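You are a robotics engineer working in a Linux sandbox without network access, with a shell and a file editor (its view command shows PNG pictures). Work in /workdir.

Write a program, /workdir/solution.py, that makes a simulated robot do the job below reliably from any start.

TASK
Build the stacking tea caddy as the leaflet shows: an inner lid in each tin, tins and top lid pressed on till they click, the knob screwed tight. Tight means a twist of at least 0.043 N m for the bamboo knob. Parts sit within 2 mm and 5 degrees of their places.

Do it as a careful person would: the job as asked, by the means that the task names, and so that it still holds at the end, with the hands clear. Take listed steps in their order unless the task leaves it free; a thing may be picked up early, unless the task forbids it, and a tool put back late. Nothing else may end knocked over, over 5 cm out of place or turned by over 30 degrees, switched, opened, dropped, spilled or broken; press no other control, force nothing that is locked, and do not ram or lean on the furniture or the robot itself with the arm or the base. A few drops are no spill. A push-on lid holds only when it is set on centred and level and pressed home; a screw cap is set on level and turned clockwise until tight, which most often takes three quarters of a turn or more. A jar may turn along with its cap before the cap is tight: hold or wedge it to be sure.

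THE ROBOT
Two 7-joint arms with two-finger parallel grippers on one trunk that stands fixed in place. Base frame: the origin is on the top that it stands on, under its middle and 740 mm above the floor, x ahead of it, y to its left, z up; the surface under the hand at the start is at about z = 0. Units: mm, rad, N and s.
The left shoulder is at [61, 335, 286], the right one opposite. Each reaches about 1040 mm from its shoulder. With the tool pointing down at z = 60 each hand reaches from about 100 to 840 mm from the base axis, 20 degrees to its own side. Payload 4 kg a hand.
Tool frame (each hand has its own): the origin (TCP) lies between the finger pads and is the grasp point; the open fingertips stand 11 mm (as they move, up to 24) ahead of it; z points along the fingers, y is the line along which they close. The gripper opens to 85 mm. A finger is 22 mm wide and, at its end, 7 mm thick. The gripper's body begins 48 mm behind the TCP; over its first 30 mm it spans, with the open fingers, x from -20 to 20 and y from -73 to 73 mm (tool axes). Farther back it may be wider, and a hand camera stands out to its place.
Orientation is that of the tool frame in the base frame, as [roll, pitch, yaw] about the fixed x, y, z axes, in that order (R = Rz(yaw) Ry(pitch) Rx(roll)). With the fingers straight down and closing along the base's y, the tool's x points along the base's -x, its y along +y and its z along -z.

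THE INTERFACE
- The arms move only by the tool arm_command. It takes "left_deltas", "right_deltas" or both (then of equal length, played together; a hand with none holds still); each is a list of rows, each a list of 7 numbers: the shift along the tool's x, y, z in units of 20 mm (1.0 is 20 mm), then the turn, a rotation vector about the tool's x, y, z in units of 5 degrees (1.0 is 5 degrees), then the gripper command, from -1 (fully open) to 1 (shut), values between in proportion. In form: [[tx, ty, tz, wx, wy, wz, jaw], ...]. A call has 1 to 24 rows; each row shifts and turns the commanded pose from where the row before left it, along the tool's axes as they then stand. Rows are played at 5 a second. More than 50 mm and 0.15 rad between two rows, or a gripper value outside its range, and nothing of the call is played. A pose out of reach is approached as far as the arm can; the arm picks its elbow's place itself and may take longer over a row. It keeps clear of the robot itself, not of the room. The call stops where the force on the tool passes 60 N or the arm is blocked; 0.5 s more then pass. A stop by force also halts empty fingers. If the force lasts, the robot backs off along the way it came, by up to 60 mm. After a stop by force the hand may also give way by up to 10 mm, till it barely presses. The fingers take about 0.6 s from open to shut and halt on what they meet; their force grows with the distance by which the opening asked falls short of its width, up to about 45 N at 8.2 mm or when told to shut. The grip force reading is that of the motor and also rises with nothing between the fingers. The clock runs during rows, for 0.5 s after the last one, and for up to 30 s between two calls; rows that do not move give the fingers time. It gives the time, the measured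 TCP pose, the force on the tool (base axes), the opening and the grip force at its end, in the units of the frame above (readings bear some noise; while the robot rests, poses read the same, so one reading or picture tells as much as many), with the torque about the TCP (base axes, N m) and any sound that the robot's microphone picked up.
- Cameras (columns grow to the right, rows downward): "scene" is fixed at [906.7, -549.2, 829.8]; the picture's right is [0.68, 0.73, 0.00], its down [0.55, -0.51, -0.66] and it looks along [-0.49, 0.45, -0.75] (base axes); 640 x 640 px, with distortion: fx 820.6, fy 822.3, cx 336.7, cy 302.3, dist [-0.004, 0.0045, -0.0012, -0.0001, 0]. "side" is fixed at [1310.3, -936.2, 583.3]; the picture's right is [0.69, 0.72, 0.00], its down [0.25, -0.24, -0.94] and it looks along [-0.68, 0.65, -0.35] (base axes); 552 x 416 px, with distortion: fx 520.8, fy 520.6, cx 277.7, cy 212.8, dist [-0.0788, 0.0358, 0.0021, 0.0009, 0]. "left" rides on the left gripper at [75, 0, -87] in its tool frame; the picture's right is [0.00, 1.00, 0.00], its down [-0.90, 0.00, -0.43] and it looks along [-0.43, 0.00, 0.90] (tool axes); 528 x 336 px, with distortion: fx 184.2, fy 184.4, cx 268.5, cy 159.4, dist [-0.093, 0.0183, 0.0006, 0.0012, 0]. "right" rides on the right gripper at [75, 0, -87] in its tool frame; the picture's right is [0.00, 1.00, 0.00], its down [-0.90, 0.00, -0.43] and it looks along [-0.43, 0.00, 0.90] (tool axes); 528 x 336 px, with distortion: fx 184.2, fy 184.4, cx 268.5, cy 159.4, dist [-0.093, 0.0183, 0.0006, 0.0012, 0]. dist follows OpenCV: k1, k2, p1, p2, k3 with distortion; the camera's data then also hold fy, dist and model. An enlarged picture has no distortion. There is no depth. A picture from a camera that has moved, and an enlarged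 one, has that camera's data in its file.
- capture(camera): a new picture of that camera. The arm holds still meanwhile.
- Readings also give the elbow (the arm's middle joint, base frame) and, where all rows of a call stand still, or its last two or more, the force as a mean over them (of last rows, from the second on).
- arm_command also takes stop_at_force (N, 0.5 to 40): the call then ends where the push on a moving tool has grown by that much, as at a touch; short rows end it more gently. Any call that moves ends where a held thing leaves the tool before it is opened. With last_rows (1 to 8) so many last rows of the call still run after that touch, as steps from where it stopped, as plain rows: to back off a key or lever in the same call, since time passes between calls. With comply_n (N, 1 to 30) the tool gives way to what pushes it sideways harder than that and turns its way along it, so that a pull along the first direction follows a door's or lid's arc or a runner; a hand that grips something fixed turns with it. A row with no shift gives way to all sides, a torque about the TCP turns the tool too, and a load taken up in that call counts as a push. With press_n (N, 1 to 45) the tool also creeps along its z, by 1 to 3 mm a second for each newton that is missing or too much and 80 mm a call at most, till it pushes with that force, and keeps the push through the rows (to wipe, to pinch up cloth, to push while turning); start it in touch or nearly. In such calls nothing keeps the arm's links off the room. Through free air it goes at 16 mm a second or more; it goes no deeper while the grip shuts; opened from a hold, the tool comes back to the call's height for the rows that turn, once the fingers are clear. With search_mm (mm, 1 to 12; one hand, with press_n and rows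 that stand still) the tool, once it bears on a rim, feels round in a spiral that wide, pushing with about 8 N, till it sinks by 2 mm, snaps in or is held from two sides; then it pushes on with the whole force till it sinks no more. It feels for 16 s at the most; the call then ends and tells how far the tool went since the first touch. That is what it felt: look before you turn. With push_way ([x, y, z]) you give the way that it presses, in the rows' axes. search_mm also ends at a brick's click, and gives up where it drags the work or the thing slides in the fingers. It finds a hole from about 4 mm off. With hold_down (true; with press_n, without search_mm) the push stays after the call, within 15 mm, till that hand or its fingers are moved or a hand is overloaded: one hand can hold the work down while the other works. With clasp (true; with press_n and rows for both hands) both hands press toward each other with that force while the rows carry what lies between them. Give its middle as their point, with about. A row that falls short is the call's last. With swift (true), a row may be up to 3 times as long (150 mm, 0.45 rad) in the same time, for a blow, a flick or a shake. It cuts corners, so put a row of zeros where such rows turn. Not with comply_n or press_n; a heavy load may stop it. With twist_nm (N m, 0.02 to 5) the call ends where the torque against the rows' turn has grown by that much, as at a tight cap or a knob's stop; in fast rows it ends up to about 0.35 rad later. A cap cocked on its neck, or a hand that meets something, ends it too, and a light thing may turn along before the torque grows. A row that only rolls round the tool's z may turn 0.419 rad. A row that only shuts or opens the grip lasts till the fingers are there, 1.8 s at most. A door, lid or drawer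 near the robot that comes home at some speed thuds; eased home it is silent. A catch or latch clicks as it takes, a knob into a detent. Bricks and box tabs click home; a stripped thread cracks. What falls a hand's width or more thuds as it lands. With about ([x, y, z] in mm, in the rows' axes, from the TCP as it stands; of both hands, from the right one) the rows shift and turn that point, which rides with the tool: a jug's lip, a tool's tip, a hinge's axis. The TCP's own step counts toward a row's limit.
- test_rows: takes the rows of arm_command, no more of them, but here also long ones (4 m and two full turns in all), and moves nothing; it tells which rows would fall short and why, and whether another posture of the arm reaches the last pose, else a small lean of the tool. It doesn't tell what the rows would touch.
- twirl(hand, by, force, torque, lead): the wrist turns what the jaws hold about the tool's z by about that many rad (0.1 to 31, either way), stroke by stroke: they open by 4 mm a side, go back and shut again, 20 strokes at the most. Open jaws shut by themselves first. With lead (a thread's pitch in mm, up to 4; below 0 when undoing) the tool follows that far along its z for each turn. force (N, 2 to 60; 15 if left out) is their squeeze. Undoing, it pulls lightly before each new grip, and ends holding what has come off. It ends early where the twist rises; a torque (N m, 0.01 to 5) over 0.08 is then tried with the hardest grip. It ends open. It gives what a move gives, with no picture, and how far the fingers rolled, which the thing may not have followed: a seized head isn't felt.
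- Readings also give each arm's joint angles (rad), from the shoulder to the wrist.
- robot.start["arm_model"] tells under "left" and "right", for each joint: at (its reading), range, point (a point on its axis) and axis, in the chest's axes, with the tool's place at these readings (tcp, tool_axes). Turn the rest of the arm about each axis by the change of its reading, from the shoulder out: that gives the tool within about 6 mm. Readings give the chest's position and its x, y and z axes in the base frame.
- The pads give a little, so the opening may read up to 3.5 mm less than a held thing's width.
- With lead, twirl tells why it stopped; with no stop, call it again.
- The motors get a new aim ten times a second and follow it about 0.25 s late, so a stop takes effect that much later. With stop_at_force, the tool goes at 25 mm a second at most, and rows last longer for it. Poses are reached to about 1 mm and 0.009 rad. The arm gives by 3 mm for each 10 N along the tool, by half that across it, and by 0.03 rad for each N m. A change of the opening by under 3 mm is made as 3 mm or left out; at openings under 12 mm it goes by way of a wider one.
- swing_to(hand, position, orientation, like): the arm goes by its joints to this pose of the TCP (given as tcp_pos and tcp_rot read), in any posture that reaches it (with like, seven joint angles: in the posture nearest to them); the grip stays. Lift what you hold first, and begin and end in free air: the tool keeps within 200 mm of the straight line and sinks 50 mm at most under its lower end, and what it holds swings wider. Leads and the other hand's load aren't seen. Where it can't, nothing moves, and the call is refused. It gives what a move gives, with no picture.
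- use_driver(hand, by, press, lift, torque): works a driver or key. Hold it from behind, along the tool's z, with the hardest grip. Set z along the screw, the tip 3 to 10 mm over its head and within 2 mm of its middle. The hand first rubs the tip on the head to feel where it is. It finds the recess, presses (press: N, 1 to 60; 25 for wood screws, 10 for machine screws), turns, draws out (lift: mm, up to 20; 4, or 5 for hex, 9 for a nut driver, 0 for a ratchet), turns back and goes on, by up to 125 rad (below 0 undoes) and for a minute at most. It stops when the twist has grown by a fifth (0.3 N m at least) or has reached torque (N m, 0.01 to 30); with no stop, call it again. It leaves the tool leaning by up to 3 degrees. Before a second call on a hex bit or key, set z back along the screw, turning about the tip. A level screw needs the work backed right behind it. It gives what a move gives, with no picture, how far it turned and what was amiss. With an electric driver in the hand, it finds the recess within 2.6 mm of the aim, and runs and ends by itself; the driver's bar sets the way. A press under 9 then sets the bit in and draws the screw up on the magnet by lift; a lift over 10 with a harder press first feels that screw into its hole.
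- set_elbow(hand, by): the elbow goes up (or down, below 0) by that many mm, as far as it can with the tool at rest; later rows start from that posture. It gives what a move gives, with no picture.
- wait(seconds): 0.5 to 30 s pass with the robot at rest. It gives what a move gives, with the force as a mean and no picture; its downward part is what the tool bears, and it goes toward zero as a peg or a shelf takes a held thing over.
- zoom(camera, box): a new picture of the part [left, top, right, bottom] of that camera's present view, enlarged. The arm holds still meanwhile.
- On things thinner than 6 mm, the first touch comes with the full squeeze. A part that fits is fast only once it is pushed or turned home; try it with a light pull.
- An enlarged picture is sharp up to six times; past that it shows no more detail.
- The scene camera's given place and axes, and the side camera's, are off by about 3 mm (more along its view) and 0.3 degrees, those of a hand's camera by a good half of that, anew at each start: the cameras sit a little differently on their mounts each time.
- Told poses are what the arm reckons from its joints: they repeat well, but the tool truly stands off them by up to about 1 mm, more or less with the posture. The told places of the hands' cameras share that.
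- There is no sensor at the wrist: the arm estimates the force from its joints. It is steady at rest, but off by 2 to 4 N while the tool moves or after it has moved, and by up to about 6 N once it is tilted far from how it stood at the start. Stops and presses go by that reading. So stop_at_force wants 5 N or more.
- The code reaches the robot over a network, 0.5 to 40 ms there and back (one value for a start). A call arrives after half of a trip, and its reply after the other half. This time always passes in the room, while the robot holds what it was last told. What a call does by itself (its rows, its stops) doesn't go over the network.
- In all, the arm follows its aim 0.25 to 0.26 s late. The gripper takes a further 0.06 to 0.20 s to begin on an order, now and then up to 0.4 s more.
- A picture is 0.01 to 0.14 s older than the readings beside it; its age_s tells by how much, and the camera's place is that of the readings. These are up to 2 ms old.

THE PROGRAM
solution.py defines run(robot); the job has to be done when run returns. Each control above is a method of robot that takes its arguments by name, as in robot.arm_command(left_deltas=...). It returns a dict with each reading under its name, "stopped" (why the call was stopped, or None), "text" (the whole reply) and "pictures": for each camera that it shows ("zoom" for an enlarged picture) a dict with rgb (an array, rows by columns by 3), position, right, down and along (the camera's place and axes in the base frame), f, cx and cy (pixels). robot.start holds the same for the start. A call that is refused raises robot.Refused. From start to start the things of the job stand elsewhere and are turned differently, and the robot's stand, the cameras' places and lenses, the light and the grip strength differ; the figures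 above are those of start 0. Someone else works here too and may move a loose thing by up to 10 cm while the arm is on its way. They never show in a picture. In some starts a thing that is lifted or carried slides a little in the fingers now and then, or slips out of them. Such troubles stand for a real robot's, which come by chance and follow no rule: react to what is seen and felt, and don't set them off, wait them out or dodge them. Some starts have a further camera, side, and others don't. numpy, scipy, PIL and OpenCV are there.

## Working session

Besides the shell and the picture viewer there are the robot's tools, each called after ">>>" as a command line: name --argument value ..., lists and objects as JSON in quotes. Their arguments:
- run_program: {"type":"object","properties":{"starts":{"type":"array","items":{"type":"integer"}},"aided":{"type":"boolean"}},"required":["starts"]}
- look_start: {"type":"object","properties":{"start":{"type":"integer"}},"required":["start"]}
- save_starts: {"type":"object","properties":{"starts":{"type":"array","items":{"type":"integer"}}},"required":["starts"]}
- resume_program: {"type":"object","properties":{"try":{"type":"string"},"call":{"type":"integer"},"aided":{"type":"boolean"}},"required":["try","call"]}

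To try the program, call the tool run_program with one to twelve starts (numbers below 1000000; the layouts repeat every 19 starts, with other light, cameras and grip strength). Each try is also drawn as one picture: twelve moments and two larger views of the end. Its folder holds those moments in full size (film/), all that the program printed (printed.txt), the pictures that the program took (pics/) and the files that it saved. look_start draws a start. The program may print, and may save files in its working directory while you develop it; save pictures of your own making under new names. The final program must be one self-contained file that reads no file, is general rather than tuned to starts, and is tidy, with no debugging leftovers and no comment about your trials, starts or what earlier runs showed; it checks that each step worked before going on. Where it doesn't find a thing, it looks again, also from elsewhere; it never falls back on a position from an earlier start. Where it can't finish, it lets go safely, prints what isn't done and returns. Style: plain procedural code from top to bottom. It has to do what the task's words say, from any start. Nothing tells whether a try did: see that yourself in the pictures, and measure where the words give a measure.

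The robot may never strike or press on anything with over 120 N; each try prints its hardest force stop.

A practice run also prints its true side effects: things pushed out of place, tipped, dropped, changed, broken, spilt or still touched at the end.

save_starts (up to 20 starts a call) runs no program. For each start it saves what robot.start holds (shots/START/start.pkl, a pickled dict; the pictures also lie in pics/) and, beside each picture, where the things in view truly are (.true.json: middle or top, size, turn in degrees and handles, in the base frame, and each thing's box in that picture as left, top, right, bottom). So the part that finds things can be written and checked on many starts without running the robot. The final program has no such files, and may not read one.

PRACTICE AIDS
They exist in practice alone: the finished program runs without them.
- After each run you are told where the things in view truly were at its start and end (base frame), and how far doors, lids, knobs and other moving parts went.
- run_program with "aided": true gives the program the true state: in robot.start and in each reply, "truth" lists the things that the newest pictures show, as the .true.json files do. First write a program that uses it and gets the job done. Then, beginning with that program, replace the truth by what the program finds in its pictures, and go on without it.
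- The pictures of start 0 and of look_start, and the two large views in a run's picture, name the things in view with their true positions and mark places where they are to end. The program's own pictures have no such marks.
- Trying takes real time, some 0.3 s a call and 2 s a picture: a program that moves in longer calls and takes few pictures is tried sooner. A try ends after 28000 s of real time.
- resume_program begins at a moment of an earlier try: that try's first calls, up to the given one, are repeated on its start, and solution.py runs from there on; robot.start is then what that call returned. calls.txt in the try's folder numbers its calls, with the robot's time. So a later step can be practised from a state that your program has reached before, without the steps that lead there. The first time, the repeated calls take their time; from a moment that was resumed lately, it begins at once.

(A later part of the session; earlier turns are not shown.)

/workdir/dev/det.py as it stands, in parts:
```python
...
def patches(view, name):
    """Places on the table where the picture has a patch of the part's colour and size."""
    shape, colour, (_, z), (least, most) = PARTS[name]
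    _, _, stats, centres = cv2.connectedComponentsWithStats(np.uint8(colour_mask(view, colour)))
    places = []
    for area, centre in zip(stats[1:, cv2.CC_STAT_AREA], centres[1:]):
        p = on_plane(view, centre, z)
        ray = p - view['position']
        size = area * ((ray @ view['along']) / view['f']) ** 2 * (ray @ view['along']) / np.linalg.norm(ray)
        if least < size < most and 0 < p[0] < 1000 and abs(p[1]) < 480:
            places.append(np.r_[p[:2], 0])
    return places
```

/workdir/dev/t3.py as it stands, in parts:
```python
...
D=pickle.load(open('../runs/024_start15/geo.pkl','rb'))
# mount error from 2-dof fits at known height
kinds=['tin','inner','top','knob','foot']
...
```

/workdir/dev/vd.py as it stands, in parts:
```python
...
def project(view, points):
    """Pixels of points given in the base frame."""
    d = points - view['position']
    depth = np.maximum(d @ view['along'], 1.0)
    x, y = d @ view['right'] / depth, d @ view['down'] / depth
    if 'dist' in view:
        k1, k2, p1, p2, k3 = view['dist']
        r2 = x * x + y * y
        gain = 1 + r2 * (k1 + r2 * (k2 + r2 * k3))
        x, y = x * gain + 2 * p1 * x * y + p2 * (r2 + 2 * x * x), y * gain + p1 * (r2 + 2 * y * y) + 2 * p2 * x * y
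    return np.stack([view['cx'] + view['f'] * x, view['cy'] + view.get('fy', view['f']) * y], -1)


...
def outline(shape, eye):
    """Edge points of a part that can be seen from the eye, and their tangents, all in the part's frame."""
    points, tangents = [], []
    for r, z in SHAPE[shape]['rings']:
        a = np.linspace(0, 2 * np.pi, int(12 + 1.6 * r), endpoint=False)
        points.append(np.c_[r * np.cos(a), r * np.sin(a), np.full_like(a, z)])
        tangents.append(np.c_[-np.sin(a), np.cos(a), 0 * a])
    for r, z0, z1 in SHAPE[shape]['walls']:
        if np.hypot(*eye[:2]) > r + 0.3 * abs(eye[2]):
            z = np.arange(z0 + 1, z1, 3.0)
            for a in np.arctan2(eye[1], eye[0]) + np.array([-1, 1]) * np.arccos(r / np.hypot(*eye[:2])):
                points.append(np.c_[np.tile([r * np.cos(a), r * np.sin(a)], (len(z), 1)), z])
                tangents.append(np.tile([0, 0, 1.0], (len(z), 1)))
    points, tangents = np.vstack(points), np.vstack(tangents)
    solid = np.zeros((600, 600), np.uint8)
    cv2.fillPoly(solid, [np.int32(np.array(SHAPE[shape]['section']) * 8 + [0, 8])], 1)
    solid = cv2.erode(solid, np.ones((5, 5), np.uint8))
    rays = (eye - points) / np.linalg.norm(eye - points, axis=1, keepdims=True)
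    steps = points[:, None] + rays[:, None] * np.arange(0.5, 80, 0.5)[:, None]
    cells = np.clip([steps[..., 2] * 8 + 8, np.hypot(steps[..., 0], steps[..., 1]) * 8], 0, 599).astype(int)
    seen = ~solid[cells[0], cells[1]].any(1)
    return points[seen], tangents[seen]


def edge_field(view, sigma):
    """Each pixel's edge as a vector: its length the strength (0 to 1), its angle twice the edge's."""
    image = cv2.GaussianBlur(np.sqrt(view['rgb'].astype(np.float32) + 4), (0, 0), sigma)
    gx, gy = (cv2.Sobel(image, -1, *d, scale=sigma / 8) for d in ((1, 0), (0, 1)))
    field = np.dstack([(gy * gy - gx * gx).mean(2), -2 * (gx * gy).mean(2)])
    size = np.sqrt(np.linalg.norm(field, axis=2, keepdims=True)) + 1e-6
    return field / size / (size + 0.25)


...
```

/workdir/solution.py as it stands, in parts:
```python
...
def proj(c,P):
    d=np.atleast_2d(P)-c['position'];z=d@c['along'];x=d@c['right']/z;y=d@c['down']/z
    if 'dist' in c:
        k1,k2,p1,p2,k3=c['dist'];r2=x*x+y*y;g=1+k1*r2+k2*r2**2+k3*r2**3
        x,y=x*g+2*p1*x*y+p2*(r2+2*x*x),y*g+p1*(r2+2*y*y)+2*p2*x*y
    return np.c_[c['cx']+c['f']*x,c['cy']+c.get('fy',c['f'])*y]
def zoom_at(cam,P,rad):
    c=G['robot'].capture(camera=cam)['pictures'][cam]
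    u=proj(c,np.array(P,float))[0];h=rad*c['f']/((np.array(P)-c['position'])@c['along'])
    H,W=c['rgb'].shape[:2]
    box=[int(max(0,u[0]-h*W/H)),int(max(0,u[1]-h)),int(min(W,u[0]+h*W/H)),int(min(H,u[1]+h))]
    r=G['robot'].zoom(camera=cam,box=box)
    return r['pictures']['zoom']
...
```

```bash
cd /workdir/dev; cat > a_head.py <<'EOF'
"""Builds the stacking tea caddy: three tins with inner lids, the top lid and the screwed-on knob.

Lengths are in mm, angles in rad. A hand's pose is (position, heading, tilt): the heading is the side that its
camera stands out to, and a tilt above 0 points the fingers that way. A part's pose is the middle of its
underside (origin) and its axes.
"""
from collections import namedtuple

import cv2
import numpy as np
from scipy.spatial.transform import Rotation

# Turned shapes as (radius, height): the section, the rings that show as edges, and the upright walls.
SHAPES = {
    'foot': dict(section=[(0, 6), (50, 6), (50, 14.5), (42, 14.5), (42, 19.4), (39, 22.2), (26, 22.2), (26, 30.3),
                          (25, 31.2), (0, 31.2)],
                 rings=[(42, 19.4), (39, 22.2), (26, 22.2), (26, 30.3), (25, 31.2)],
                 walls=[]),
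    'tin': dict(section=[(0, 0), (28.4, 0), (28.4, 47.6), (25.8, 48), (25.8, 57), (24.6, 57), (24.6, 21), (0, 21)],
                rings=[(28.5, 0), (28.5, 2.5), (28.1, 47.8), (26, 48), (25.8, 57), (24.6, 57)],
                walls=[(28.4, 0, 48), (25.8, 48, 57)]),
    'inner': dict(section=[(0, 0), (24.4, 0), (24.4, 6), (25.6, 6), (25.6, 7.2), (23, 7.2), (23, 1.2), (6.5, 1.2),
                           (6.5, 15.4), (5.4, 16.4), (0, 16.4)],
                  rings=[(25.7, 7), (23, 7.2), (23, 1.2), (6.5, 1.5), (6.5, 15.4)],
                  walls=[(6.5, 1.2, 15.4)]),
    'top': dict(section=[(0, 0), (28.6, 0), (28.6, 21), (26.6, 23), (3, 23), (3, 32), (2, 33), (0, 33)],
                rings=[(28.6, 0), (28.6, 2.5), (28.6, 21), (26.6, 23), (3, 23.2), (3, 32), (2, 33)],
                walls=[(28.6, 0, 21), (3, 23, 32)]),
    'knob': dict(section=[(0, 0), (9, 0), (9, 7.5), (14, 11), (14, 22), (11, 25), (0, 25)],
                 rings=[(9, 0), (14, 11), (14, 22), (11, 25)],
                 walls=[(9, 0, 7.5), (14, 11, 22)]),
}

# ring: a (radius, height) that has the colour; patch: least and largest area of that colour in view.
Part = namedtuple('Part', 'shape radius height colour ring patch')
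PARTS = {
    'foot': Part('foot', 62, 31, 'bamboo', (33, 22.2), (1500, 9000)),
    'green tin': Part('tin', 28.5, 57, 'green', (28.4, 25), (200, 5000)),
    'red tin': Part('tin', 28.5, 57, 'red', (28.4, 25), (200, 5000)),
    'blue tin': Part('tin', 28.5, 57, 'blue', (28.4, 25), (200, 5000)),
    'top lid': Part('top', 28.5, 33, 'dark', (28.6, 14), (300, 5000)),
    'knob': Part('knob', 14, 25, 'bamboo', (12.5, 23.5), (200, 1300)),
    'inner lid': Part('inner', 26, 16.4, 'dark', (6.5, 10), (50, 900)),
}

# level: the height on the part at which the pads take it; depth: how far ahead of the TCP that point lies;
# floor: the lowest that a fingertip may go; proud: how far above its place the part rests until it is pressed or
# screwed home; press: the opening and the height at which the fingertips press it home.
Grip = namedtuple('Grip', 'width opening level depth floor proud press')
GRIPS = {
    'tin': Grip(57, 73, 36, 6, 3, 2, (43, 57)),
    'inner': Grip(13, 25, 11, 19, 3.5, 0, None),
    'top': Grip(57, 73, 12, 10, 2.5, 2, (24, 23)),
    'knob': Grip(28, 44, 16.5, 12, 2.5, 6.5, None),
}

# The leaflet's steps, each with the height of the part's underside in the finished caddy.
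STEPS = [('green tin', 22), ('inner lid', 73), ('red tin', 70), ('inner lid', 121), ('blue tin', 118),
         ('inner lid', 169), ('top lid', 166), ('knob', 189)]

SIDE = {'left': 1, 'right': -1}
OTHER = {'left': 'right', 'right': 'left'}
UP = np.array([0, 0, 1.0])
GOOD_MATCH = 0.33

Seen = namedtuple('Seen', 'match origin axes')
job = {}
arms = {}


class Trouble(Exception):
    """A step did not go as planned."""


EOF
cat > b_pics.py <<'EOF'
# ---------------------------------------------------------------- pictures

def project(view, points):
    """Pixels of points given in the base frame."""
    d = points - view['position']
    depth = np.maximum(d @ view['along'], 1.0)
    x, y = d @ view['right'] / depth, d @ view['down'] / depth
    if 'dist' in view:
        k1, k2, p1, p2, k3 = view['dist']
        r2 = x * x + y * y
        gain = 1 + r2 * (k1 + r2 * (k2 + r2 * k3))
        x, y = x * gain + 2 * p1 * x * y + p2 * (r2 + 2 * x * x), y * gain + p1 * (r2 + 2 * y * y) + 2 * p2 * x * y
    return np.stack([view['cx'] + view['f'] * x, view['cy'] + view.get('fy', view['f']) * y], -1)


def on_plane(view, pixel, z):
    """The point at height z that a pixel looks at."""
    lens = np.array([[view['f'], 0, view['cx']], [0, view.get('fy', view['f']), view['cy']], [0, 0, 1]])
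    x, y = cv2.undistortPoints(np.array([[pixel]], float), lens, view.get('dist')).ravel()
    ray = view['along'] + x * view['right'] + y * view['down']
    return view['position'] + ray * (z - view['position'][2]) / min(ray[2], -1e-6)


def sample(image, pixels):
    flat = np.float32(pixels).reshape(-1, pixels.shape[-2], 2)
    return cv2.remap(image, flat, None, cv2.INTER_LINEAR).reshape(pixels.shape[:-1] + image.shape[2:])


def circle(radius, height, angles):
    return np.c_[radius * np.cos(angles), radius * np.sin(angles), np.full(len(angles), float(height))]


def outline(shape, eye):
    """Edge points of a part that can be seen from the eye, and their tangents, all in the part's frame."""
    points, tangents = [], []
    for r, z in SHAPES[shape]['rings']:
        angles = np.linspace(0, 2 * np.pi, int(12 + 1.6 * r), endpoint=False)
        points.append(circle(r, z, angles))
        tangents.append(circle(1, 0, angles + np.pi / 2))
    for r, low, high in SHAPES[shape]['walls']:
        if np.hypot(*eye[:2]) > r + 0.3 * abs(eye[2]):
            angles = np.arctan2(eye[1], eye[0]) + np.array([-1, 1]) * np.arccos(r / np.hypot(*eye[:2]))
            for z in np.arange(low + 1, high, 3.0):
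                points.append(circle(r, z, angles))
                tangents.append([UP, UP])
    points, tangents = np.vstack(points), np.vstack(tangents)
    solid = np.zeros((600, 600), np.uint8)
    cv2.fillPoly(solid, [np.int32(np.array(SHAPES[shape]['section']) * 8 + [0, 8])], 1)
    solid = cv2.erode(solid, np.ones((5, 5), np.uint8))
    rays = (eye - points) / np.linalg.norm(eye - points, axis=1, keepdims=True)
    steps = points[:, None] + rays[:, None] * np.arange(0.5, 80, 0.5)[:, None]
    cells = np.clip([steps[..., 2] * 8 + 8, np.hypot(steps[..., 0], steps[..., 1]) * 8], 0, 599).astype(int)
    visible = ~solid[cells[0], cells[1]].any(1)
    return points[visible], tangents[visible]


def edge_field(view, blur):
    """Each pixel's edge as a vector: its length the strength (0 to 1), its angle twice the edge's."""
    blur = round(blur * 4) / 4
    if blur not in view['edges']:
        image = cv2.GaussianBlur(np.sqrt(view['rgb'].astype(np.float32) + 4), (0, 0), blur)
        gx, gy = (cv2.Sobel(image, -1, *way, scale=blur / 8) for way in ((1, 0), (0, 1)))
        field = np.dstack([(gy * gy - gx * gx).mean(2), -2 * (gx * gy).mean(2)])
        size = np.sqrt(np.linalg.norm(field, axis=2, keepdims=True)) + 1e-6
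        view['edges'][blur] = field / size / (size + 0.25)
    return view['edges'][blur]


def freedom(shifts, turns=()):
    """Rows for fit: each the largest shift, or the largest turn as a rotation vector, to try either way."""
    return np.array([[*shift, 0, 0, 0] for shift in shifts] + [[0, 0, 0, *turn] for turn in turns], float)


def fit(view, shape, origin, axes, moves, hidden=None):
    """Lay a part's outline on the picture's edges: a search over the moves, then least squares."""
    points, tangents = outline(shape, (view['position'] - origin) @ axes)
    if hidden:
        visible = ~hidden(origin + points @ axes.T)
        points, tangents = points[visible], tangents[visible]
    count = len(moves)

    def posed(amounts):
        change = np.atleast_2d(amounts) @ moves
        turned = Rotation.from_rotvec(change[:, 3:]).as_matrix() @ axes
        return origin + change[:, :3] + (axes - turned)[:, :, 2] * points[:, 2].mean(), turned

    def drawn(amounts):
        origins, turned = posed(amounts)
        world = origins[:, None] + points @ turned.transpose(0, 2, 1)
        pixels = project(view, world)
        way = project(view, world + 0.1 * tangents @ turned.transpose(0, 2, 1)) - pixels
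        return pixels, np.arctan2(way[..., 1], way[..., 0])

    def strength(blur, pixels, angles):
        edges = sample(edge_field(view, blur), pixels)
        return edges[..., 0] * np.cos(2 * angles) + edges[..., 1] * np.sin(2 * angles)

    scale = view['f'] / np.linalg.norm(origin - view['position'])
    travel = np.linalg.norm(drawn(np.eye(count))[0] - drawn(np.zeros(count))[0], axis=2).mean(1)
    coarse, fine = max(0.8, 0.8 * scale), max(0.7, 0.25 * scale)
    while np.prod(2 * (travel // coarse) + 1) > 4000:
        coarse *= 1.1
    grid = np.stack(np.meshgrid(*[np.arange(-n, n + 1) / max(n, 1) for n in travel // coarse]), -1).reshape(-1, count)
    results = []
    for amounts in grid[np.argsort(-strength(coarse, *drawn(grid)).mean(1))[:4]]:
        for window in np.repeat([coarse, 0.5 * coarse + 0.5 * fine, fine], 4) + 0.3:
            pixels, angles = drawn(amounts + np.vstack([np.zeros(count), 0.01 * np.eye(count)]))
            normals = np.c_[-np.sin(angles[0]), np.cos(angles[0])]
            offsets = np.linspace(-2.5, 2.5, 21)[:, None] * window
            across = np.maximum(strength(fine, pixels[0] + offsets[..., None] * normals, angles[0]), 0)
            across *= np.exp(-0.25 * (offsets / window) ** 2)
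            slopes = ((pixels[1:] - pixels[0]) * normals).sum(2) / 0.01
            weighted = slopes * across.max(0)
            amounts = amounts + np.linalg.solve(weighted @ slopes.T + 2 * np.eye(count),
                                                weighted @ offsets[across.argmax(0), 0] - 2 * amounts)
        origins, turned = posed(amounts)
        results.append(Seen(strength(fine, *drawn(amounts)).mean(), origins[0], turned[0]))
    return max(results, key=lambda seen: seen.match)


def table_colour(view):
    """The middle colour of the picture where it shows the table, against which other colours are judged."""
    spots = np.stack(np.meshgrid(np.arange(80, 900, 10.0), np.arange(-250, 250, 10.0), [0.0]), -1).reshape(-1, 3)
    pixels = project(view, spots)
    inside = ((pixels > 0) & (pixels < np.array(view['rgb'].shape[1::-1]) - 1)).all(1)
    inside &= (spots - view['position']) @ view['along'] > 0.5 * np.linalg.norm(spots - view['position'], axis=1)
    return np.median(sample(view['rgb'], pixels[inside]) if inside.sum() > 20 else view['rgb'].reshape(-1, 3), 0) + 1


def colour_mask(view, colour):
    smooth = cv2.GaussianBlur(view['rgb'].astype(np.float32), (0, 0), 0.6)
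    r, g, b = (smooth / view['grey'] + 0.03).transpose(2, 0, 1)
    if colour == 'green':
        return (g > 1.35 * r) & (g > 1.2 * b)
    if colour == 'red':
        return (r > 1.65 * g) & (r > 1.65 * b)
    if colour == 'blue':
        return (b > 1.6 * r) & (b > 1.35 * g)
    if colour == 'bamboo':
        return (r > 1.3 * b) & (g > 1.13 * b) & (r > 1.06 * g) & (r < 1.55 * g) & (r > 0.45)
    if colour == 'dark':
        return np.maximum(np.maximum(r, g), b) < 0.62
    return (g > 0.5) & (g < 1.3) & (abs(r - b) < 0.2 * g)


def colour_share(view, colour, points):
    return sample(np.float32(colour_mask(view, colour)), project(view, points)).mean()


def patches(view, name):
    """Places on the table where the picture has a patch of the part's colour and size."""
    part = PARTS[name]
    _, _, stats, centres = cv2.connectedComponentsWithStats(np.uint8(colour_mask(view, part.colour)))
    places = []
    for area, centre in zip(stats[1:, cv2.CC_STAT_AREA], centres[1:]):
        place = on_plane(view, centre, part.ring[1])
        ray = place - view['position']
        size = area * (ray @ view['along']) ** 3 / view['f'] ** 2 / np.linalg.norm(ray)
        if part.patch[0] < size < part.patch[1] and 0 < place[0] < 1050 and abs(place[1]) < 520:
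            places.append(place * [1, 1, 0])
    return places


def middle(name, seen):
    return seen.origin + seen.axes[:, 2] * PARTS[name].height / 2


def recognise(view, name, place, span):
    """The part as it stands or lies within span of a place on the table; its match is 0 if the colours are wrong."""
    part = PARTS[name]
    slides = span * np.eye(3)[:2]
    best = fit(view, part.shape, place * [1, 1, 0], np.eye(3), freedom(slides))
    if best.match < 0.45 and part.shape in ('tin', 'knob'):
        for yaw in np.arange(0, 2 * np.pi, np.pi / 6):
            axes = Rotation.from_euler('ZY', [yaw, np.pi / 2]).as_matrix()
            origin = np.r_[place[:2], part.radius] - axes[:, 2] * part.height / 2
            lying = fit(view, part.shape, origin, axes, freedom(slides, [0.27 * UP]))
            best = max(best, lying, key=lambda seen: seen.match)
    eye = (view['position'] - best.origin) @ best.axes
    front = np.linspace(-0.9, 0.9, 15)
    ring = best.origin + circle(*part.ring, np.arctan2(eye[1], eye[0]) + front) @ best.axes.T
    around = middle(name, best) * [1, 1, 0] + circle(part.radius * 1.3 + 9, 0, np.arange(0, 2 * np.pi, 0.15))
    if colour_share(view, part.colour, ring) < 0.4 or colour_share(view, 'table', around) < 0.3:
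        return best._replace(match=0)
    return best


EOF
cat > c_motion.py <<'EOF'
# ---------------------------------------------------------------- moving

def call(control, **arguments):
    """Use one of the robot's controls, keep its readings, and count the joints that click shut or pop open."""
    try:
        reply = getattr(job['robot'], control)(**arguments)
    except job['robot'].Refused as refusal:
        raise Trouble(f'{control} was refused: {refusal}')
    job['now'] = reply
    for line in reply['text'].splitlines():
        if line.startswith('heard'):
            job['clicks'] += line.count('snap') - line.count('pop')
    return reply


def wrap(angle):
    return (angle + np.pi) % (2 * np.pi) - np.pi


def frame(heading, tilt):
    return Rotation.from_euler('ZY', [heading, -tilt]).as_matrix() @ np.diag([1.0, -1, -1])


def tool(hand):
    """The measured position and axes of the tool."""
    now = job['now']
    return np.array(now[hand + '_tcp_pos'], float), Rotation.from_euler('xyz', now[hand + '_tcp_rot']).as_matrix()


def force(hand):
    now = job['now']
    return np.array(now.get(hand + '_mean force', now[hand + '_force']), float)


def width(hand):
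    return job['now'][hand + '_gripper_width']


def fingertip(opening):
    """How far the fingertips stand ahead of the TCP."""
    return 24 - 13 * (opening / 85) ** 2.6


def shoulder(hand):
    return np.array([60, 330.0 * SIDE[hand], 286])


def outward(hand, point):
    """The heading away from the shoulder, at which the wrist is in the middle of its range."""
    return np.arctan2(point[1] - shoulder(hand)[1], point[0] - shoulder(hand)[0])


def adopt_pose(hand, heading_near):
    """Take the measured pose as the commanded one."""
    position, axes = tool(hand)
    heading = heading_near + wrap(np.arctan2(axes[0, 1], -axes[1, 1]) - heading_near)
    arms[hand].update(position=position, axes=axes, heading=heading, tilt=np.arctan2(axes[2, 0], -axes[2, 2]), rests=1)


def reaches(hand, position, heading, tilt):
    """Whether the arm gets there with its elbow up and room to spare in its elbow and wrist."""
    fingers = frame(heading, tilt)[:, 2]
    wrist = position - 309 * fingers
    span = wrist - shoulder(hand)
    distance, bearing = np.linalg.norm(span), outward(hand, wrist)
    if not 265 < distance < 718 or abs(heading - bearing) > 2.4:
        return False
    pitch = np.arcsin(span[2] / distance) - np.arccos((314 ** 2 + distance ** 2 - 421 ** 2) / (2 * 314 * distance))
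    return circle(np.cos(pitch), np.sin(pitch), [bearing])[0] @ fingers > np.cos(1.9)


def play(hand, rows, **options):
    for first in range(0, len(rows), 24):
        reply = call('arm_command', **{hand + '_deltas': rows[first:first + 24]}, **options)
        touched = reply['stopped'] and 'as much as was asked' in reply['text']
        if 'out of reach' in reply['text'] or (reply['stopped'] and not touched):
            adopt_pose(hand, outward(hand, tool(hand)[0]) - SIDE[hand] * reply[hand + '_joint angles'][6])
            raise Trouble(reply['stopped'] or 'a pose was out of reach')
        if touched:
            return True
    return False


def grip_row(hand):
    return [0, 0, 0, 0, 0, 0, 1 - 2 * arms[hand]['opening'] / 85]


def grip(hand, opening):
    arms[hand]['opening'] = opening
    play(hand, [grip_row(hand)])


def follow(hand, poses, step=35, turn=0.13, loaded=False, **options):
    """Go through the poses and come to rest; True if a touch stopped it. Unless the hand is loaded, its offset
    at rest is averaged into the commanded pose, so that later moves make up for it."""
    arm, rows = arms[hand], []
    start = arm['position']
    for position, heading, tilt in poses:
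        shift, swing = position - arm['position'], np.array([heading - arm['heading'], tilt - arm['tilt']])
        count = int(max(1, np.ceil(np.linalg.norm(shift) / step), np.ceil(np.linalg.norm(swing) / turn)))
        for left in range(count - 1, -1, -1):
            axes = frame(*([heading, tilt] - swing * left / count))
            rotation = np.degrees(Rotation.from_matrix(arm['axes'].T @ axes).as_rotvec())
            rows.append([*map(float, np.r_[shift / count @ arm['axes'] / 20, rotation / 5]), grip_row(hand)[6]])
            arm['axes'] = axes
        arm.update(position=np.array(position, float), heading=heading, tilt=tilt)
    touched = play(hand, rows + [grip_row(hand)] * (0 if options else 2), **options)
    position, axes = tool(hand)
    if touched:
        way = (arm['position'] - start) / np.linalg.norm(arm['position'] - start)
        arm['position'] = start + way * ((position - start) @ way)
    elif not loaded and not options:
        arm['rests'] = min(arm['rests'] + 1, 4)
        arm['position'] = arm['position'] + (position - arm['position']) / arm['rests']
        offset = Rotation.from_matrix(axes @ arm['axes'].T).as_rotvec()
        arm['axes'] = Rotation.from_rotvec(offset / arm['rests']).as_matrix() @ arm['axes']
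    return touched


def move(hand, position, **options):
    return follow(hand, [(position, arms[hand]['heading'], arms[hand]['tilt'])], **options)


def feel(hand, position, step=3):
    """Go straight to the position unless something is touched first; True if it was."""
    return move(hand, position, step=step, stop_at_force=7)


def settle(hand, position):
    """Go to the position, and correct the aim until the hand stands within a third of a millimetre of it."""
    move(hand, position)
    for _ in range(3):
        miss = (position - tool(hand)[0]) * [1, 1, 0]
        if np.linalg.norm(miss) < 0.35:
            break
        move(hand, arms[hand]['position'] + 0.8 * miss, loaded=True)
        arms[hand]['position'][:2] = tool(hand)[0][:2]


def travel(hand, position, heading, tilt, hanging=25):
    """Go to a pose low over the loose parts and high over the caddy. The load hangs that far below the TCP."""
    arm = arms[hand]
    if arm['parked']:
        park(OTHER[hand])
        gate = np.r_[0.5 * (job['axis'][hand][:2] + [380, 150 * SIDE[hand]]), 335]
        follow(hand, [(gate, outward(hand, gate), 0)])
        arm['parked'] = False
    start = np.r_[arm['position'], arm['heading'], arm['tilt']]
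    end = np.r_[position, heading, tilt]
    poses = []
    for share in np.linspace(0, 1, int(np.linalg.norm(end[:2] - start[:2]) / 30) + 2):
        pose = start + share * (end - start)
        beyond = max(0, np.linalg.norm(pose[:2] - job['axis'][hand][:2]) - 170)
        lowest = max(80, job['height'] + 18 - 1.5 * beyond) + hanging
        poses.append((np.r_[pose[:2], max(pose[2], lowest)], *pose[3:]))
    follow(hand, poses + [(position, heading, tilt)])


def park(hand):
    """Take the hand up and out to its own side, clear of the work and of the cameras' view."""
    arm = arms[hand]
    if arm['parked']:
        return
    if job['axis']:
        gate = np.r_[0.5 * (job['axis'][hand][:2] + [380, 150 * SIDE[hand]]), 335]
        travel(hand, gate, outward(hand, gate), 0)
    else:
        move(hand, np.r_[arm['position'][:2], max(arm['position'][2], 335)])
    position = np.array([260, 520.0 * SIDE[hand], 400])
    follow(hand, [(position, outward(hand, position), 0)])
    arm['parked'] = True


def press(hand, clicks):
    """Push down, giving way sideways, until that many joints are shut or the push reaches 50 N; then ease off."""
    arm = arms[hand]
    idle = arm['idle force']
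    down = -circle(0.25, 1, [outward(hand, arm['position'])])[0]
    for _ in range(18):
        load = force(hand) - idle
        if job['clicks'] >= clicks or load[2] > 50:
            break
        move(hand, arm['position'] + 2.4 * down + np.clip(0.3 * load, -1, 1) * [1, 1, 0], loaded=True)
    load = force(hand) - idle
    move(hand, arm['position'] - 0.6 * max(load[2], 0) * down, step=4, loaded=True)
    return job['clicks'] >= clicks or load[2] > 50


EOF
cat > d_look.py <<'EOF'
# ---------------------------------------------------------------- looking

def as_view(picture, camera):
    """A picture with its camera's data as arrays, and a hand camera's place put right by its calibration."""
    view = {key: np.array(value, float) if isinstance(value, list) else value for key, value in picture.items()}
    if camera in arms:
        view['position'] = view['position'] + tool(camera)[1] @ arms[camera]['mount error']
    return dict(view, edges={}, grey=job['grey'].get(camera))


def capture(camera):
    view = as_view(call('capture', camera=camera)['pictures'][camera], camera)
    view['grey'] = job['grey'][camera] = table_colour(view)
    return view


def zoom(camera, centre, radius):
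    """An enlarged picture of what lies within the radius of a point."""
    wide = dict(job['cameras'][camera])
    if camera in arms:
        position, axes = tool(camera)
        wide.update({key: axes @ wide[key] for key in ('right', 'down', 'along')})
        wide['position'] = position + axes @ wide['position']
    size = np.array(wide['rgb'].shape[1::-1])
    half = max(16, radius * wide['f'] / np.linalg.norm(centre - wide['position']))
    pixel = np.clip(project(wide, centre), 8, size - 8)
    box = [*np.maximum(pixel - half, 0), *np.minimum(pixel + half, size)]
    return as_view(call('zoom', camera=camera, box=[int(edge) for edge in box])['pictures']['zoom'], camera)


def spot(camera, wide, name, count, near=None):
    """Add up to count more of that part to the loose parts: guessed in a wide picture, confirmed in a zoom."""
    guesses = [recognise(wide, name, place, PARTS[name].radius + 6) for place in patches(wide, name)
               if near is None or np.linalg.norm(place[:2] - near[:2]) < 160]
    for guess in sorted(guesses, key=lambda seen: -seen.match)[:count + 3]:
        centre = middle(name, guess)
        taken = any(np.linalg.norm(centre - middle(*loose)) < 32 for loose in job['loose'])
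        if count and guess.match > 0.15 and not taken:
            seen = recognise(zoom(camera, centre, PARTS[name].radius * 1.3 + 22), name, centre, 8)
            if seen.match > GOOD_MATCH:
                job['loose'].append((name, seen))
                count -= 1


def known(name):
    return [seen for other, seen in job['loose'] if other == name]


def forget(seen):
    job['loose'] = [loose for loose in job['loose'] if loose[1] is not seen]


def find(name):
    """A loose part of that name. If none is known, look with the fixed cameras, then with the hands from above."""
    lookouts = [(camera, None) for camera in job['cameras'] if camera not in arms]
    lookouts += [(hand, x) for x in (450, 250, 600) for hand in SIDE]
    for camera, x in lookouts:
        if known(name):
            break
        for hand in SIDE:
            park(hand)
        if x:
            follow(camera, [(np.array([x, 260.0 * SIDE[camera], 350]), SIDE[camera] * np.pi / 2, -0.3)])
            arms[camera]['parked'] = False
        spot(camera, capture(camera), name, 1)
    if not known(name):
        raise Trouble(f'the {name} is nowhere to be seen')
    return known(name)[0]


def look_at_stack(hand, name, base, heading=None):
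    """Hover over the caddy and measure the part on top, which should have its underside at that height."""
    part = PARTS[name]
    origin = np.r_[job['axis'][hand][:2], base]
    position = np.r_[origin[:2], max(job['height'], base + part.height) + 55]
    travel(hand, position, outward(hand, origin) if heading is None else heading, 0)
    centre = origin + UP * part.height * 0.7
    view = zoom(hand, centre, part.radius * 0.9 + 20)
    ray = (centre - view['position']) / np.linalg.norm(centre - view['position'])
    seen = fit(view, part.shape, origin, np.eye(3), freedom([*5 * np.eye(3)[:2], 6 * ray]))
    return fit(view, part.shape, seen.origin, seen.axes, freedom([*2 * np.eye(3)[:2], 3 * ray], 0.1 * np.eye(3)[:2]))


def axis_point(name, seen):
    """The point of a part's axis near its top, which the pictures fix best."""
    return seen.origin + seen.axes[:, 2] * PARTS[name].height * 0.75


def calibrate(hand):
    """Look at the foot from three sides: that tells where it is and how the camera sits on this hand."""
    place = job['axis'][hand]
    travel(hand, np.r_[place[:2], 170], outward(hand, place), 0)
    wide = capture(hand)
    nearby = [recognise(wide, 'foot', patch, 25) for patch in patches(wide, 'foot')]
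    best = max(nearby, key=lambda seen: seen.match, default=None)
    if best is None or best.match < 0.25:
        raise Trouble('the foot is not where it was seen')
    job['axis'][hand] = best.origin
    equations, places = [], []
    for turn in (-1.5, 1.5, 0):
        seen = look_at_stack(hand, 'foot', 0, outward(hand, place) + turn)
        if seen.match < GOOD_MATCH:
            raise Trouble('the foot does not show clearly')
        equations.append(np.c_[np.eye(3)[:, :2], -tool(hand)[1]])
        places.append(axis_point('foot', seen) - UP * PARTS['foot'].height * 0.75)
    solution = np.linalg.lstsq(np.vstack(equations), np.concatenate(places), rcond=None)[0]
    job['axis'][hand] = np.r_[solution[:2], 0]
    arms[hand]['mount error'] = arms[hand]['mount error'] + solution[2:]


def look_in_hand(hand, name, held):
    """Measure how the part lies in the fingers. Like held, the answer is in the tool's frame."""
    part = PARTS[name]
    position, axes = tool(hand)
    if abs(width(hand) - GRIPS[part.shape].width) > 4:
        raise Trouble(f'the {name} is not in the fingers')
    origin, turned = position + axes @ held.origin, axes @ held.axes
    view = zoom(hand, origin + turned[:, 2] * part.height * 0.6, part.radius + part.height * 0.3 + 12)

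    def behind_fingers(points):
        eye = (view['position'] - position) @ axes
        rays = (points - view['position']) @ axes
        shares = np.minimum((np.array([[11], [0], [-11]]) - eye[0]) / rays[:, 0], 1)
        crossings = eye + shares[..., None] * rays
        inside = (crossings[..., 0] < 11.5) & (crossings[..., 2] < fingertip(width(hand)) + 1)
        return (inside & (abs(crossings[..., 1]) > width(hand) / 2 - 1)).any(0)

    fits = [fit(view, part.shape, origin, turned, freedom((axes * spans).T, [axes[:, 1] * pitch]), behind_fingers)
            for spans, pitch in (([2.5, 1.5, 2.5], 0.05), ([7, 1.5, 9], 0.3))]
    seen = fits[1] if fits[1].match > fits[0].match + 0.03 else fits[0]
    if seen.match < 0.2:
        raise Trouble(f'the {name} does not show in the fingers')
    return Seen(seen.match, (seen.origin - position) @ axes, axes.T @ seen.axes)


EOF
cat > e_task.py <<'EOF'
# ---------------------------------------------------------------- choosing a grasp

def hand_points(opening):
    """Points on the outside of a hand with its camera, in the tool's frame."""
    half, tip = opening / 2, fingertip(opening)
    boxes = [((-11, 11), (half, half + 8), (-10, tip)), ((-14, 14), (half, half + 28), (-35, -10)),
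             ((-20, 20), (0, 74), (-90, -35)), ((-55, 105), (0, 25), (-120, -82)), ((-45, 90), (0, 45), (-170, -135))]
    points = np.vstack([np.stack(np.meshgrid(*[np.linspace(*side, 3) for side in box]), -1).reshape(-1, 3)
                        for box in boxes])
    return np.vstack([points, points * [1, -1, 1]])


def clearance(hand, pose, opening, posts):
    """The least gap between the hand and upright posts (x, y, radius, height); below 0 if it dips to the table."""
    points = pose[0] + hand_points(opening) @ frame(*pose[1:]).T
    posts = np.array(posts + [(0, 0, 70, 900), (60, 330, 55, 900), (60, -330, 55, 900)])
    aside = np.linalg.norm(points[:, None, :2] - posts[:, :2], axis=2) - posts[:, 2]
    return min(np.maximum(aside, points[:, 2:] - posts[:, 3]).min(), 3 * (points[-len(points) // 5:, 2].min() - 8))


def posts_except(seen):
    """The loose parts other than this one, as posts."""
    return [(*middle(name, other)[:2], PARTS[name].radius, PARTS[name].height)
            for name, other in job['loose'] if other is not seen]


def upright_pose(held, origin, heading):
    """The pose of the hand that stands the held part upright on the origin."""
    tilt = np.arctan2(held.axes[0, 2], -held.axes[2, 2])
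    return origin - frame(heading, tilt) @ held.origin, heading, tilt


def placing_heading(hand, name, held, base):
    """The best heading at which to set the held part on the caddy, with its cost."""
    origin = np.r_[job['axis'][hand][:2], base]
    choices = [(np.inf, None)]
    for turn in np.radians([0, 30, -30, 60, -60, 90, -90]):
        position, heading, tilt = pose = upright_pose(held, origin, outward(hand, origin) + turn)
        if all(reaches(hand, position + rise * UP, heading, tilt) for rise in (0, 50)):
            gap = clearance(hand, pose, GRIPS[PARTS[name].shape].opening, posts_except(None))
            choices.append((4 * abs(turn) + 30 * abs(tilt) + 6 * max(0, 12 - gap), heading))
    return min(choices, key=lambda choice: choice[0])


def grasp_pose(name, seen, heading, tilt):
    """The pose of the hand round the part, and the part's pose in the tool's frame."""
    how, axes = GRIPS[PARTS[name].shape], frame(heading, tilt)
    position = seen.origin + seen.axes[:, 2] * how.level - axes[:, 2] * how.depth
    lowest = position[2] - fingertip(how.width) * np.cos(tilt) - 11 * abs(np.sin(tilt))
    position = position + UP * max(0, how.floor - lowest)
    return (position, heading, tilt), Seen(seen.match, (seen.origin - position) @ axes, axes.T @ seen.axes)


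def choose_grasp(name, seen, base, hands):
    """The hand, heading and tilt that reach the part, keep clear of its neighbours and can set it on upright."""
    axis, choices = seen.axes[:, 2], []
    for hand in hands:
        bearing = outward(hand, seen.origin)
        if axis[2] > 0.7:
            turns, tilts = np.radians(np.arange(-120, 121, 15)), np.radians([0, 10, 17, 24, 31, 38, -15, -25])
        else:
            turns = wrap(np.arctan2(axis[1], axis[0]) - bearing + np.array([0, np.pi]))
            tilts = np.radians([-25, -15, 25, 35, 45, 55])
        posts = posts_except(seen) + [(*job['axis'][hand][:2], 29, job['height']), (*job['axis'][hand][:2], 62, 22)]
        for tilt in tilts:
            for turn in turns:
                pose, held = grasp_pose(name, seen, bearing + turn, tilt)
                if held.axes[2, 2] < -0.2 and all(reaches(hand, pose[0] + rise * UP, *pose[1:]) for rise in (0, 110)):
                    gap = clearance(hand, pose, GRIPS[PARTS[name].shape].opening, posts)
                    cost = 4 * abs(turn) + 30 * abs(tilt) + 6 * max(0, 8 - gap) + 0.7 * max(0, 25 - gap)
                    choices.append((cost + 6 * arms[hand]['parked'], hand, pose, held))
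    choices = [(cost + placing_heading(hand, name, held, base)[0], hand, pose)
               for cost, hand, pose, held in sorted(choices, key=lambda choice: choice[0])[:12]]
    cost, hand, pose = min(choices, key=lambda choice: choice[0], default=(np.inf, None, None))
    if cost > 200:
        raise Trouble(f'no hand can get at the {name}')
    return hand, pose


# ---------------------------------------------------------------- stacking

def check_stack(hand, name, base, proud=0):
    """Look at the part on top of the caddy; True if it sits level and at its height. Keeps the caddy's axis."""
    seen = look_at_stack(hand, name, base + proud)
    rise = axis_point(name, seen)[2] - PARTS[name].height * 0.75 - base
    if seen.match < GOOD_MATCH or seen.axes[2, 2] < np.cos(0.07) or not -3 < rise < proud + 3:
        return False
    job['axis'][hand] = axis_point(name, seen) * [1, 1, 0]
    return True


def approach(name, base):
    """Bring the better hand over the part and measure it there; follow the part if it has been moved."""
    for _ in range(5):
        seen = find(name)
        hand, (position, heading, tilt) = choose_grasp(name, seen, base, SIDE)
        if arms[hand]['parked'] and not check_stack(hand, *job['last']):
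            raise Trouble(f"the {job['last'][0]} is no longer in its place")
        arms[hand]['opening'] = GRIPS[PARTS[name].shape].opening
        travel(hand, position + 75 * UP - 15 * frame(heading, tilt)[:, 2], heading, tilt)
        centre = middle(name, seen)
        forget(seen)
        close = recognise(zoom(hand, centre, PARTS[name].radius * 1.3 + 32), name, centre, 16)
        if close.match > 0.4:
            job['loose'].insert(0, (name, close))
            if np.linalg.norm(middle(name, close) - centre) < 25:
                return hand, close
        else:
            others = len(job['loose'])
            spot(hand, capture(hand), name, 1, near=centre)
            job['loose'] = job['loose'][others:] + job['loose'][:others]
    raise Trouble(f'the {name} could not be found from close by')


def pick(name, base):
    """Take the part off the table. Gives the hand and how the part should lie in it."""
    how = GRIPS[PARTS[name].shape]
    hand, seen = approach(name, base)
    _, (position, heading, tilt) = choose_grasp(name, seen, base, [hand])
    travel(hand, position + 55 * UP, heading, tilt)
    forget(seen)
    if feel(hand, position, step=8) and tool(hand)[0][2] > position[2] + 2:
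        raise Trouble(f'the fingers met something on their way to the {name}')
    grip(hand, 0)
    if abs(width(hand) - how.width) > 4:
        raise Trouble(f'the fingers did not close on the {name}')
    arms[hand]['taken from'] = (position, heading, tilt)
    return hand, grasp_pose(name, seen, heading, tilt)[1]


def set_on(hand, name, held, base):
    """Carry the part over the caddy, line it up by the camera, lower it until it rests, and let go."""
    part = PARTS[name]
    how = GRIPS[part.shape]
    rest = job['axis'][hand] + UP * (base + how.proud)
    hover = np.r_[rest[:2], job['height'] + 22]
    heading = placing_heading(hand, name, held, base)[1]
    travel(hand, *upright_pose(held, hover, heading), hanging=max(25, np.linalg.norm(held.origin)))
    for _ in range(3):
        held = look_in_hand(hand, name, held)
        position, _, tilt = upright_pose(held, hover, heading)
        if abs(tilt - arms[hand]['tilt']) < 0.035:
            break
        follow(hand, [(position, heading, tilt)])
    mouth = held.origin + held.axes[:, 2] * min(10, part.height / 2)
    goal = rest + UP * min(10, part.height / 2) - tool(hand)[1] @ mouth
    for aside in [np.zeros(3), np.zeros(3), *circle(1.4, 0, np.arange(0, 2 * np.pi, np.pi / 3))]:
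        settle(hand, goal + aside + UP * 13)
        if abs(width(hand) - how.width) > 4:
            raise Trouble(f'the {name} slipped out of the fingers')
        feel(hand, goal + aside - UP * 5)
        if tool(hand)[0][2] - goal[2] < 2.5:
            grip(hand, how.opening)
            arms[hand]['taken from'] = None
            return
    raise Trouble(f'the {name} does not go on')


def press_home(hand, opening, level, clicks):
    """Press on top of the caddy with the fingertips until that many joints have clicked."""
    arms[hand]['opening'] = opening
    touch = job['axis'][hand] + UP * (level + fingertip(opening))
    settle(hand, touch + 12 * UP)
    arms[hand]['idle force'] = force(hand)
    feel(hand, touch - 3 * UP)
    pressed = press(hand, clicks)
    move(hand, touch + 25 * UP)
    if not pressed:
        raise Trouble('the press did not take')
    job['clicks'] = clicks


def let_go(hand):
    """After a mishap: put back what the hand still holds, open the fingers and rise."""
    arm = arms[hand]
    if arm['parked']:
        return
    taken_from, arm['taken from'] = arm['taken from'], None
    if taken_from and width(hand) > 6:
        travel(hand, taken_from[0] + 30 * UP, *taken_from[1:], hanging=50)
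        feel(hand, taken_from[0] - 2 * UP)
    if arm['opening'] == 0:
        grip(hand, min(85, width(hand) + 13))
    move(hand, arm['position'] + 50 * UP)


def add_part(name, base, clicks):
    """One step of the leaflet, tried again after a mishap."""
    how = GRIPS[PARTS[name].shape]
    for _ in range(5):
        try:
            hand, held = pick(name, base)
            set_on(hand, name, held, base)
        except Trouble as trouble:
            print(f'{trouble}; trying again')
            for hand in SIDE:
                let_go(hand)
            continue
        if not check_stack(hand, name, base, how.proud):
            raise Trouble(f'the {name} does not sit right')
        job['height'] = max(job['height'], base + how.proud + PARTS[name].height)
        if how.press:
            press_home(hand, how.press[0], base + how.press[1], clicks)
        job['last'] = (name, base, how.proud if name == 'knob' else 0)
        return
    raise Trouble(f'the {name} could not be put on')


# ---------------------------------------------------------------- screwing

def hold_top_lid(hand, base):
    """Grip the top lid from the hand's own side, camera below, leaving room above it. Gives the heading."""
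    if not check_stack(hand, *job['last']):
        raise Trouble('the knob is no longer on its stud')
    tilt = np.radians(-62)
    for heading in SIDE[hand] * np.radians([90, 75, 60, 45]):
        fingers = frame(heading, tilt)[:, 2]
        position = job['axis'][hand] + UP * (base + 10) - 6 * fingers
        if np.linalg.norm(position - 309 * fingers - shoulder(hand)) > 320:
            break
    arms[hand]['opening'] = 85
    follow(hand, [(position - 110 * fingers + 55 * UP, heading, tilt), (position - 55 * fingers, heading, tilt)])
    arms[hand]['retreat'] = position - 110 * fingers + 55 * UP
    if feel(hand, position, step=8):
        raise Trouble('the holding hand met something')
    settle(hand, position)
    grip(hand, 0)
    if abs(width(hand) - GRIPS['top'].width) > 4:
        raise Trouble('the fingers did not close on the top lid')
    return heading


def screw_knob(lid_base, knob_base):
    """One hand holds the top lid; the other turns the knob, stroke by stroke, until the holder feels it is tight."""
    how = GRIPS['knob']
    holder = 'left' if job['axis']['left'][1] > 0 else 'right'
    turner = OTHER[holder]
    park(turner)
    heading = hold_top_lid(holder, lid_base)
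    gate = np.r_[job['axis'][turner][:2] + [-30, 80 * SIDE[turner]], 335]
    arms[turner].update(opening=how.opening, parked=False)
    follow(turner, [(gate, outward(turner, gate), 0)])
    if not check_stack(turner, *job['last']):
        raise Trouble('the knob is no longer on its stud')
    position = job['axis'][turner] + UP * (knob_base + how.proud + how.level + how.depth + 2)
    follow(turner, [(arms[turner]['position'], heading + 0.35, 0)])
    if feel(turner, position, step=8):
        raise Trouble('the turning hand met something')
    settle(turner, position)
    tight = 0
    for stroke in range(90):
        sunk = UP * min(how.proud, stroke * 0.7 / (2 * np.pi))
        follow(turner, [(position - sunk, heading + 0.35, 0)], turn=0.14, loaded=True)
        grip(turner, how.width - 4.5)
        before = job['now'][holder + '_wrist_torque'][2]
        follow(turner, [(position - sunk - 2 * UP, heading - 0.35, 0)], turn=0.14, loaded=True)
        twist = before - job['now'][holder + '_wrist_torque'][2]
        grip(turner, how.width + 9)
        tight = tight + 1 if twist > 0.09 else 0
        if tight == 2:
            break
    follow(turner, [(position + 55 * UP, heading - 0.35, 0), (gate, outward(turner, gate), 0)])
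    park(turner)
    grip(holder, 85)
    move(holder, arms[holder]['retreat'])
    follow(holder, [(arms[holder]['retreat'] + 30 * UP, heading, 0)])
    if tight < 2 or not check_stack(holder, 'knob', knob_base):
        raise Trouble('the knob did not come tight')
    return holder


# ---------------------------------------------------------------- the job

def prepare(robot):
    """Clear the view, find the parts, and calibrate both hand cameras on the foot."""
    job.update(robot=robot, now=robot.start, clicks=0, loose=[], axis={}, grey={}, cameras={},
               height=PARTS['foot'].height, last=('foot', 0))
    for hand in SIDE:
        arms[hand] = {'opening': 85, 'parked': False, 'mount error': np.zeros(3), 'taken from': None}
        adopt_pose(hand, outward(hand, tool(hand)[0]) - SIDE[hand] * robot.start[hand + '_joint angles'][6])
    for camera, picture in robot.start['pictures'].items():
        view = job['cameras'][camera] = as_view(picture, camera)
        if camera in arms:
            position, axes = tool(camera)
            view.update({key: view[key] @ axes for key in ('right', 'down', 'along')})
            view['position'] = (view['position'] - position) @ axes
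    for hand in SIDE:
        park(hand)
    wide = capture('scene')
    for name in PARTS:
        spot('scene', wide, name, 3 if name == 'inner lid' else 1)
    foot = find('foot')
    forget(foot)
    job['axis'] = {hand: foot.origin for hand in SIDE}
    for hand in SIDE:
        calibrate(hand)


def run(robot):
    to_do = [f'put on the {name}' for name, _ in STEPS] + ['screw the knob tight', 'check that all joints are shut']
    try:
        prepare(robot)
        clicks = 0
        for name, base in STEPS:
            clicks += GRIPS[PARTS[name].shape].press is not None
            add_part(name, base, clicks)
            to_do.pop(0)
        hand = screw_knob(STEPS[-2][1], STEPS[-1][1])
        to_do.pop(0)
        if job['clicks'] < clicks:
            press_home(hand, 0, STEPS[-1][1] + PARTS['knob'].height, clicks)
        print('The caddy is built.')
    except Trouble as trouble:
        print(f'Stopped: {trouble}. Not done: {", ".join(to_do)}.')
    for hand in SIDE:
        park(hand)
EOF
cat > z_debug.py <<'EOF'


import time as _time, pickle as _pickle
np.set_printoptions(precision=1, suppress=True, linewidth=200)
_T = {'truth': []}
def _log(*a): print('[%d %.0f]' % (_T.get('n', 0), job['now']['clock']), *a)
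def _nm(n): return 'foot' if 'foot' in n else 'knob' if 'knob' in n else n.replace('stacking ', '')
def _true(name, c):
    L = [t for t in _T['truth'] if _nm(t['name']) == name]
    if not L: return ''
    t = min(L, key=lambda t: np.linalg.norm(c - t['centre']))
    return 'err %s tilt %s' % (c - t['centre'], t['tilt'])
_call = call
def call(control, **a):
    r = _call(control, **a); _T['n'] = _T.get('n', 0) + 1
    if 'truth' in r and control in ('zoom', 'capture'): _T['truth'] = r['truth']
    for l in r['text'].splitlines():
        if l.startswith('heard') or 'out of reach' in l or (l.startswith('stopped') and 'as much as' not in l): _log('  !!', l[:170])
    return r
def _ang(s): return round(float(np.degrees(np.arccos(np.clip(s.axes[2, 2], -1, 1)))), 1)
_recognise = recognise
def recognise(view, name, place, span):
    s = _recognise(view, name, place, span)
    if 'dist' not in view: _log('  see', name, 'm %.2f' % s.match, middle(name, s), 'tilt', _ang(s), _true(name, middle(name, s)))
    return s
_las = look_at_stack
def look_at_stack(hand, name, base, heading=None):
    s = _las(hand, name, base, heading)
    _log('  stack', hand, name, 'm %.2f' % s.match, axis_point(name, s) - UP * (PARTS[name].height * .75 + base), 'tilt', _ang(s), _true(name, middle(name, s)))
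    return s
_lih = look_in_hand
def look_in_hand(hand, name, held):
    s = _lih(hand, name, held); p, R = tool(hand)
    _log('  held', name, 'm %.2f' % s.match, 'moved', s.origin - held.origin, 'pitch', round(float(np.degrees(s.axes[0, 2] - held.axes[0, 2])), 1), 'w', width(hand), _true(name, p + R @ middle(name, s)))
    return s
_cg = choose_grasp
def choose_grasp(name, seen, base, hands):
    h, p = _cg(name, seen, base, hands)
    if len(hands) == 1: _log('GRASP', name, h, p[0], 'turn %.0f tilt %.0f' % (np.degrees(p[1] - outward(h, p[0])), np.degrees(p[2])))
    return h, p
_feel = feel
def feel(hand, position, step=3):
    t = _feel(hand, position, step)
    if t or step == 3: _log('  feel', t, tool(hand)[0] - position, 'F', force(hand))
    return t
_press = press
def press(hand, clicks):
    n = _T['n']; t = _press(hand, clicks); _log('  press', t, 'steps', _T['n'] - n - 1, 'clicks', job['clicks'], 'z', tool(hand)[0][2], 'w', width(hand)); return t
_cal = calibrate
def calibrate(hand):
    _cal(hand); _log('CAL', hand, job['axis'][hand], arms[hand]['mount error'])
_grip = grip
def grip(hand, opening):
    if opening == 37: _T.setdefault('tw', []).append(int(round(100 * (_T['b'] - job['now'][OTHER[hand] + '_wrist_torque'][2]))))
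    _grip(hand, opening)
    _T['b'] = job['now'][OTHER[hand] + '_wrist_torque'][2]
_run = run
def run(robot):
    t = _time.process_time()
    try: _run(robot)
    finally: _log('END twists', len(_T.get('tw', [])), *_T.get('tw', []), 'clicks', job['clicks'], 'cpu %.0f' % (_time.process_time() - t))
EOF
cat > ../mk.sh <<'EOF'
#!/bin/bash
cd /workdir/dev; cat a_head.py b_pics.py c_motion.py d_look.py e_task.py > main.py
if [ "$1" = final ]; then cp main.py ../solution.py; else cat main.py z_debug.py $1 > ../solution.py; fi
python3 -m pyflakes main.py 2>/dev/null; python3 -c "import ast;ast.parse(open('/workdir/solution.py').read())"; wc -l ../solution.py
EOF
chmod +x ../mk.sh; ../mk.sh
```

```text
961 ../solution.py
```

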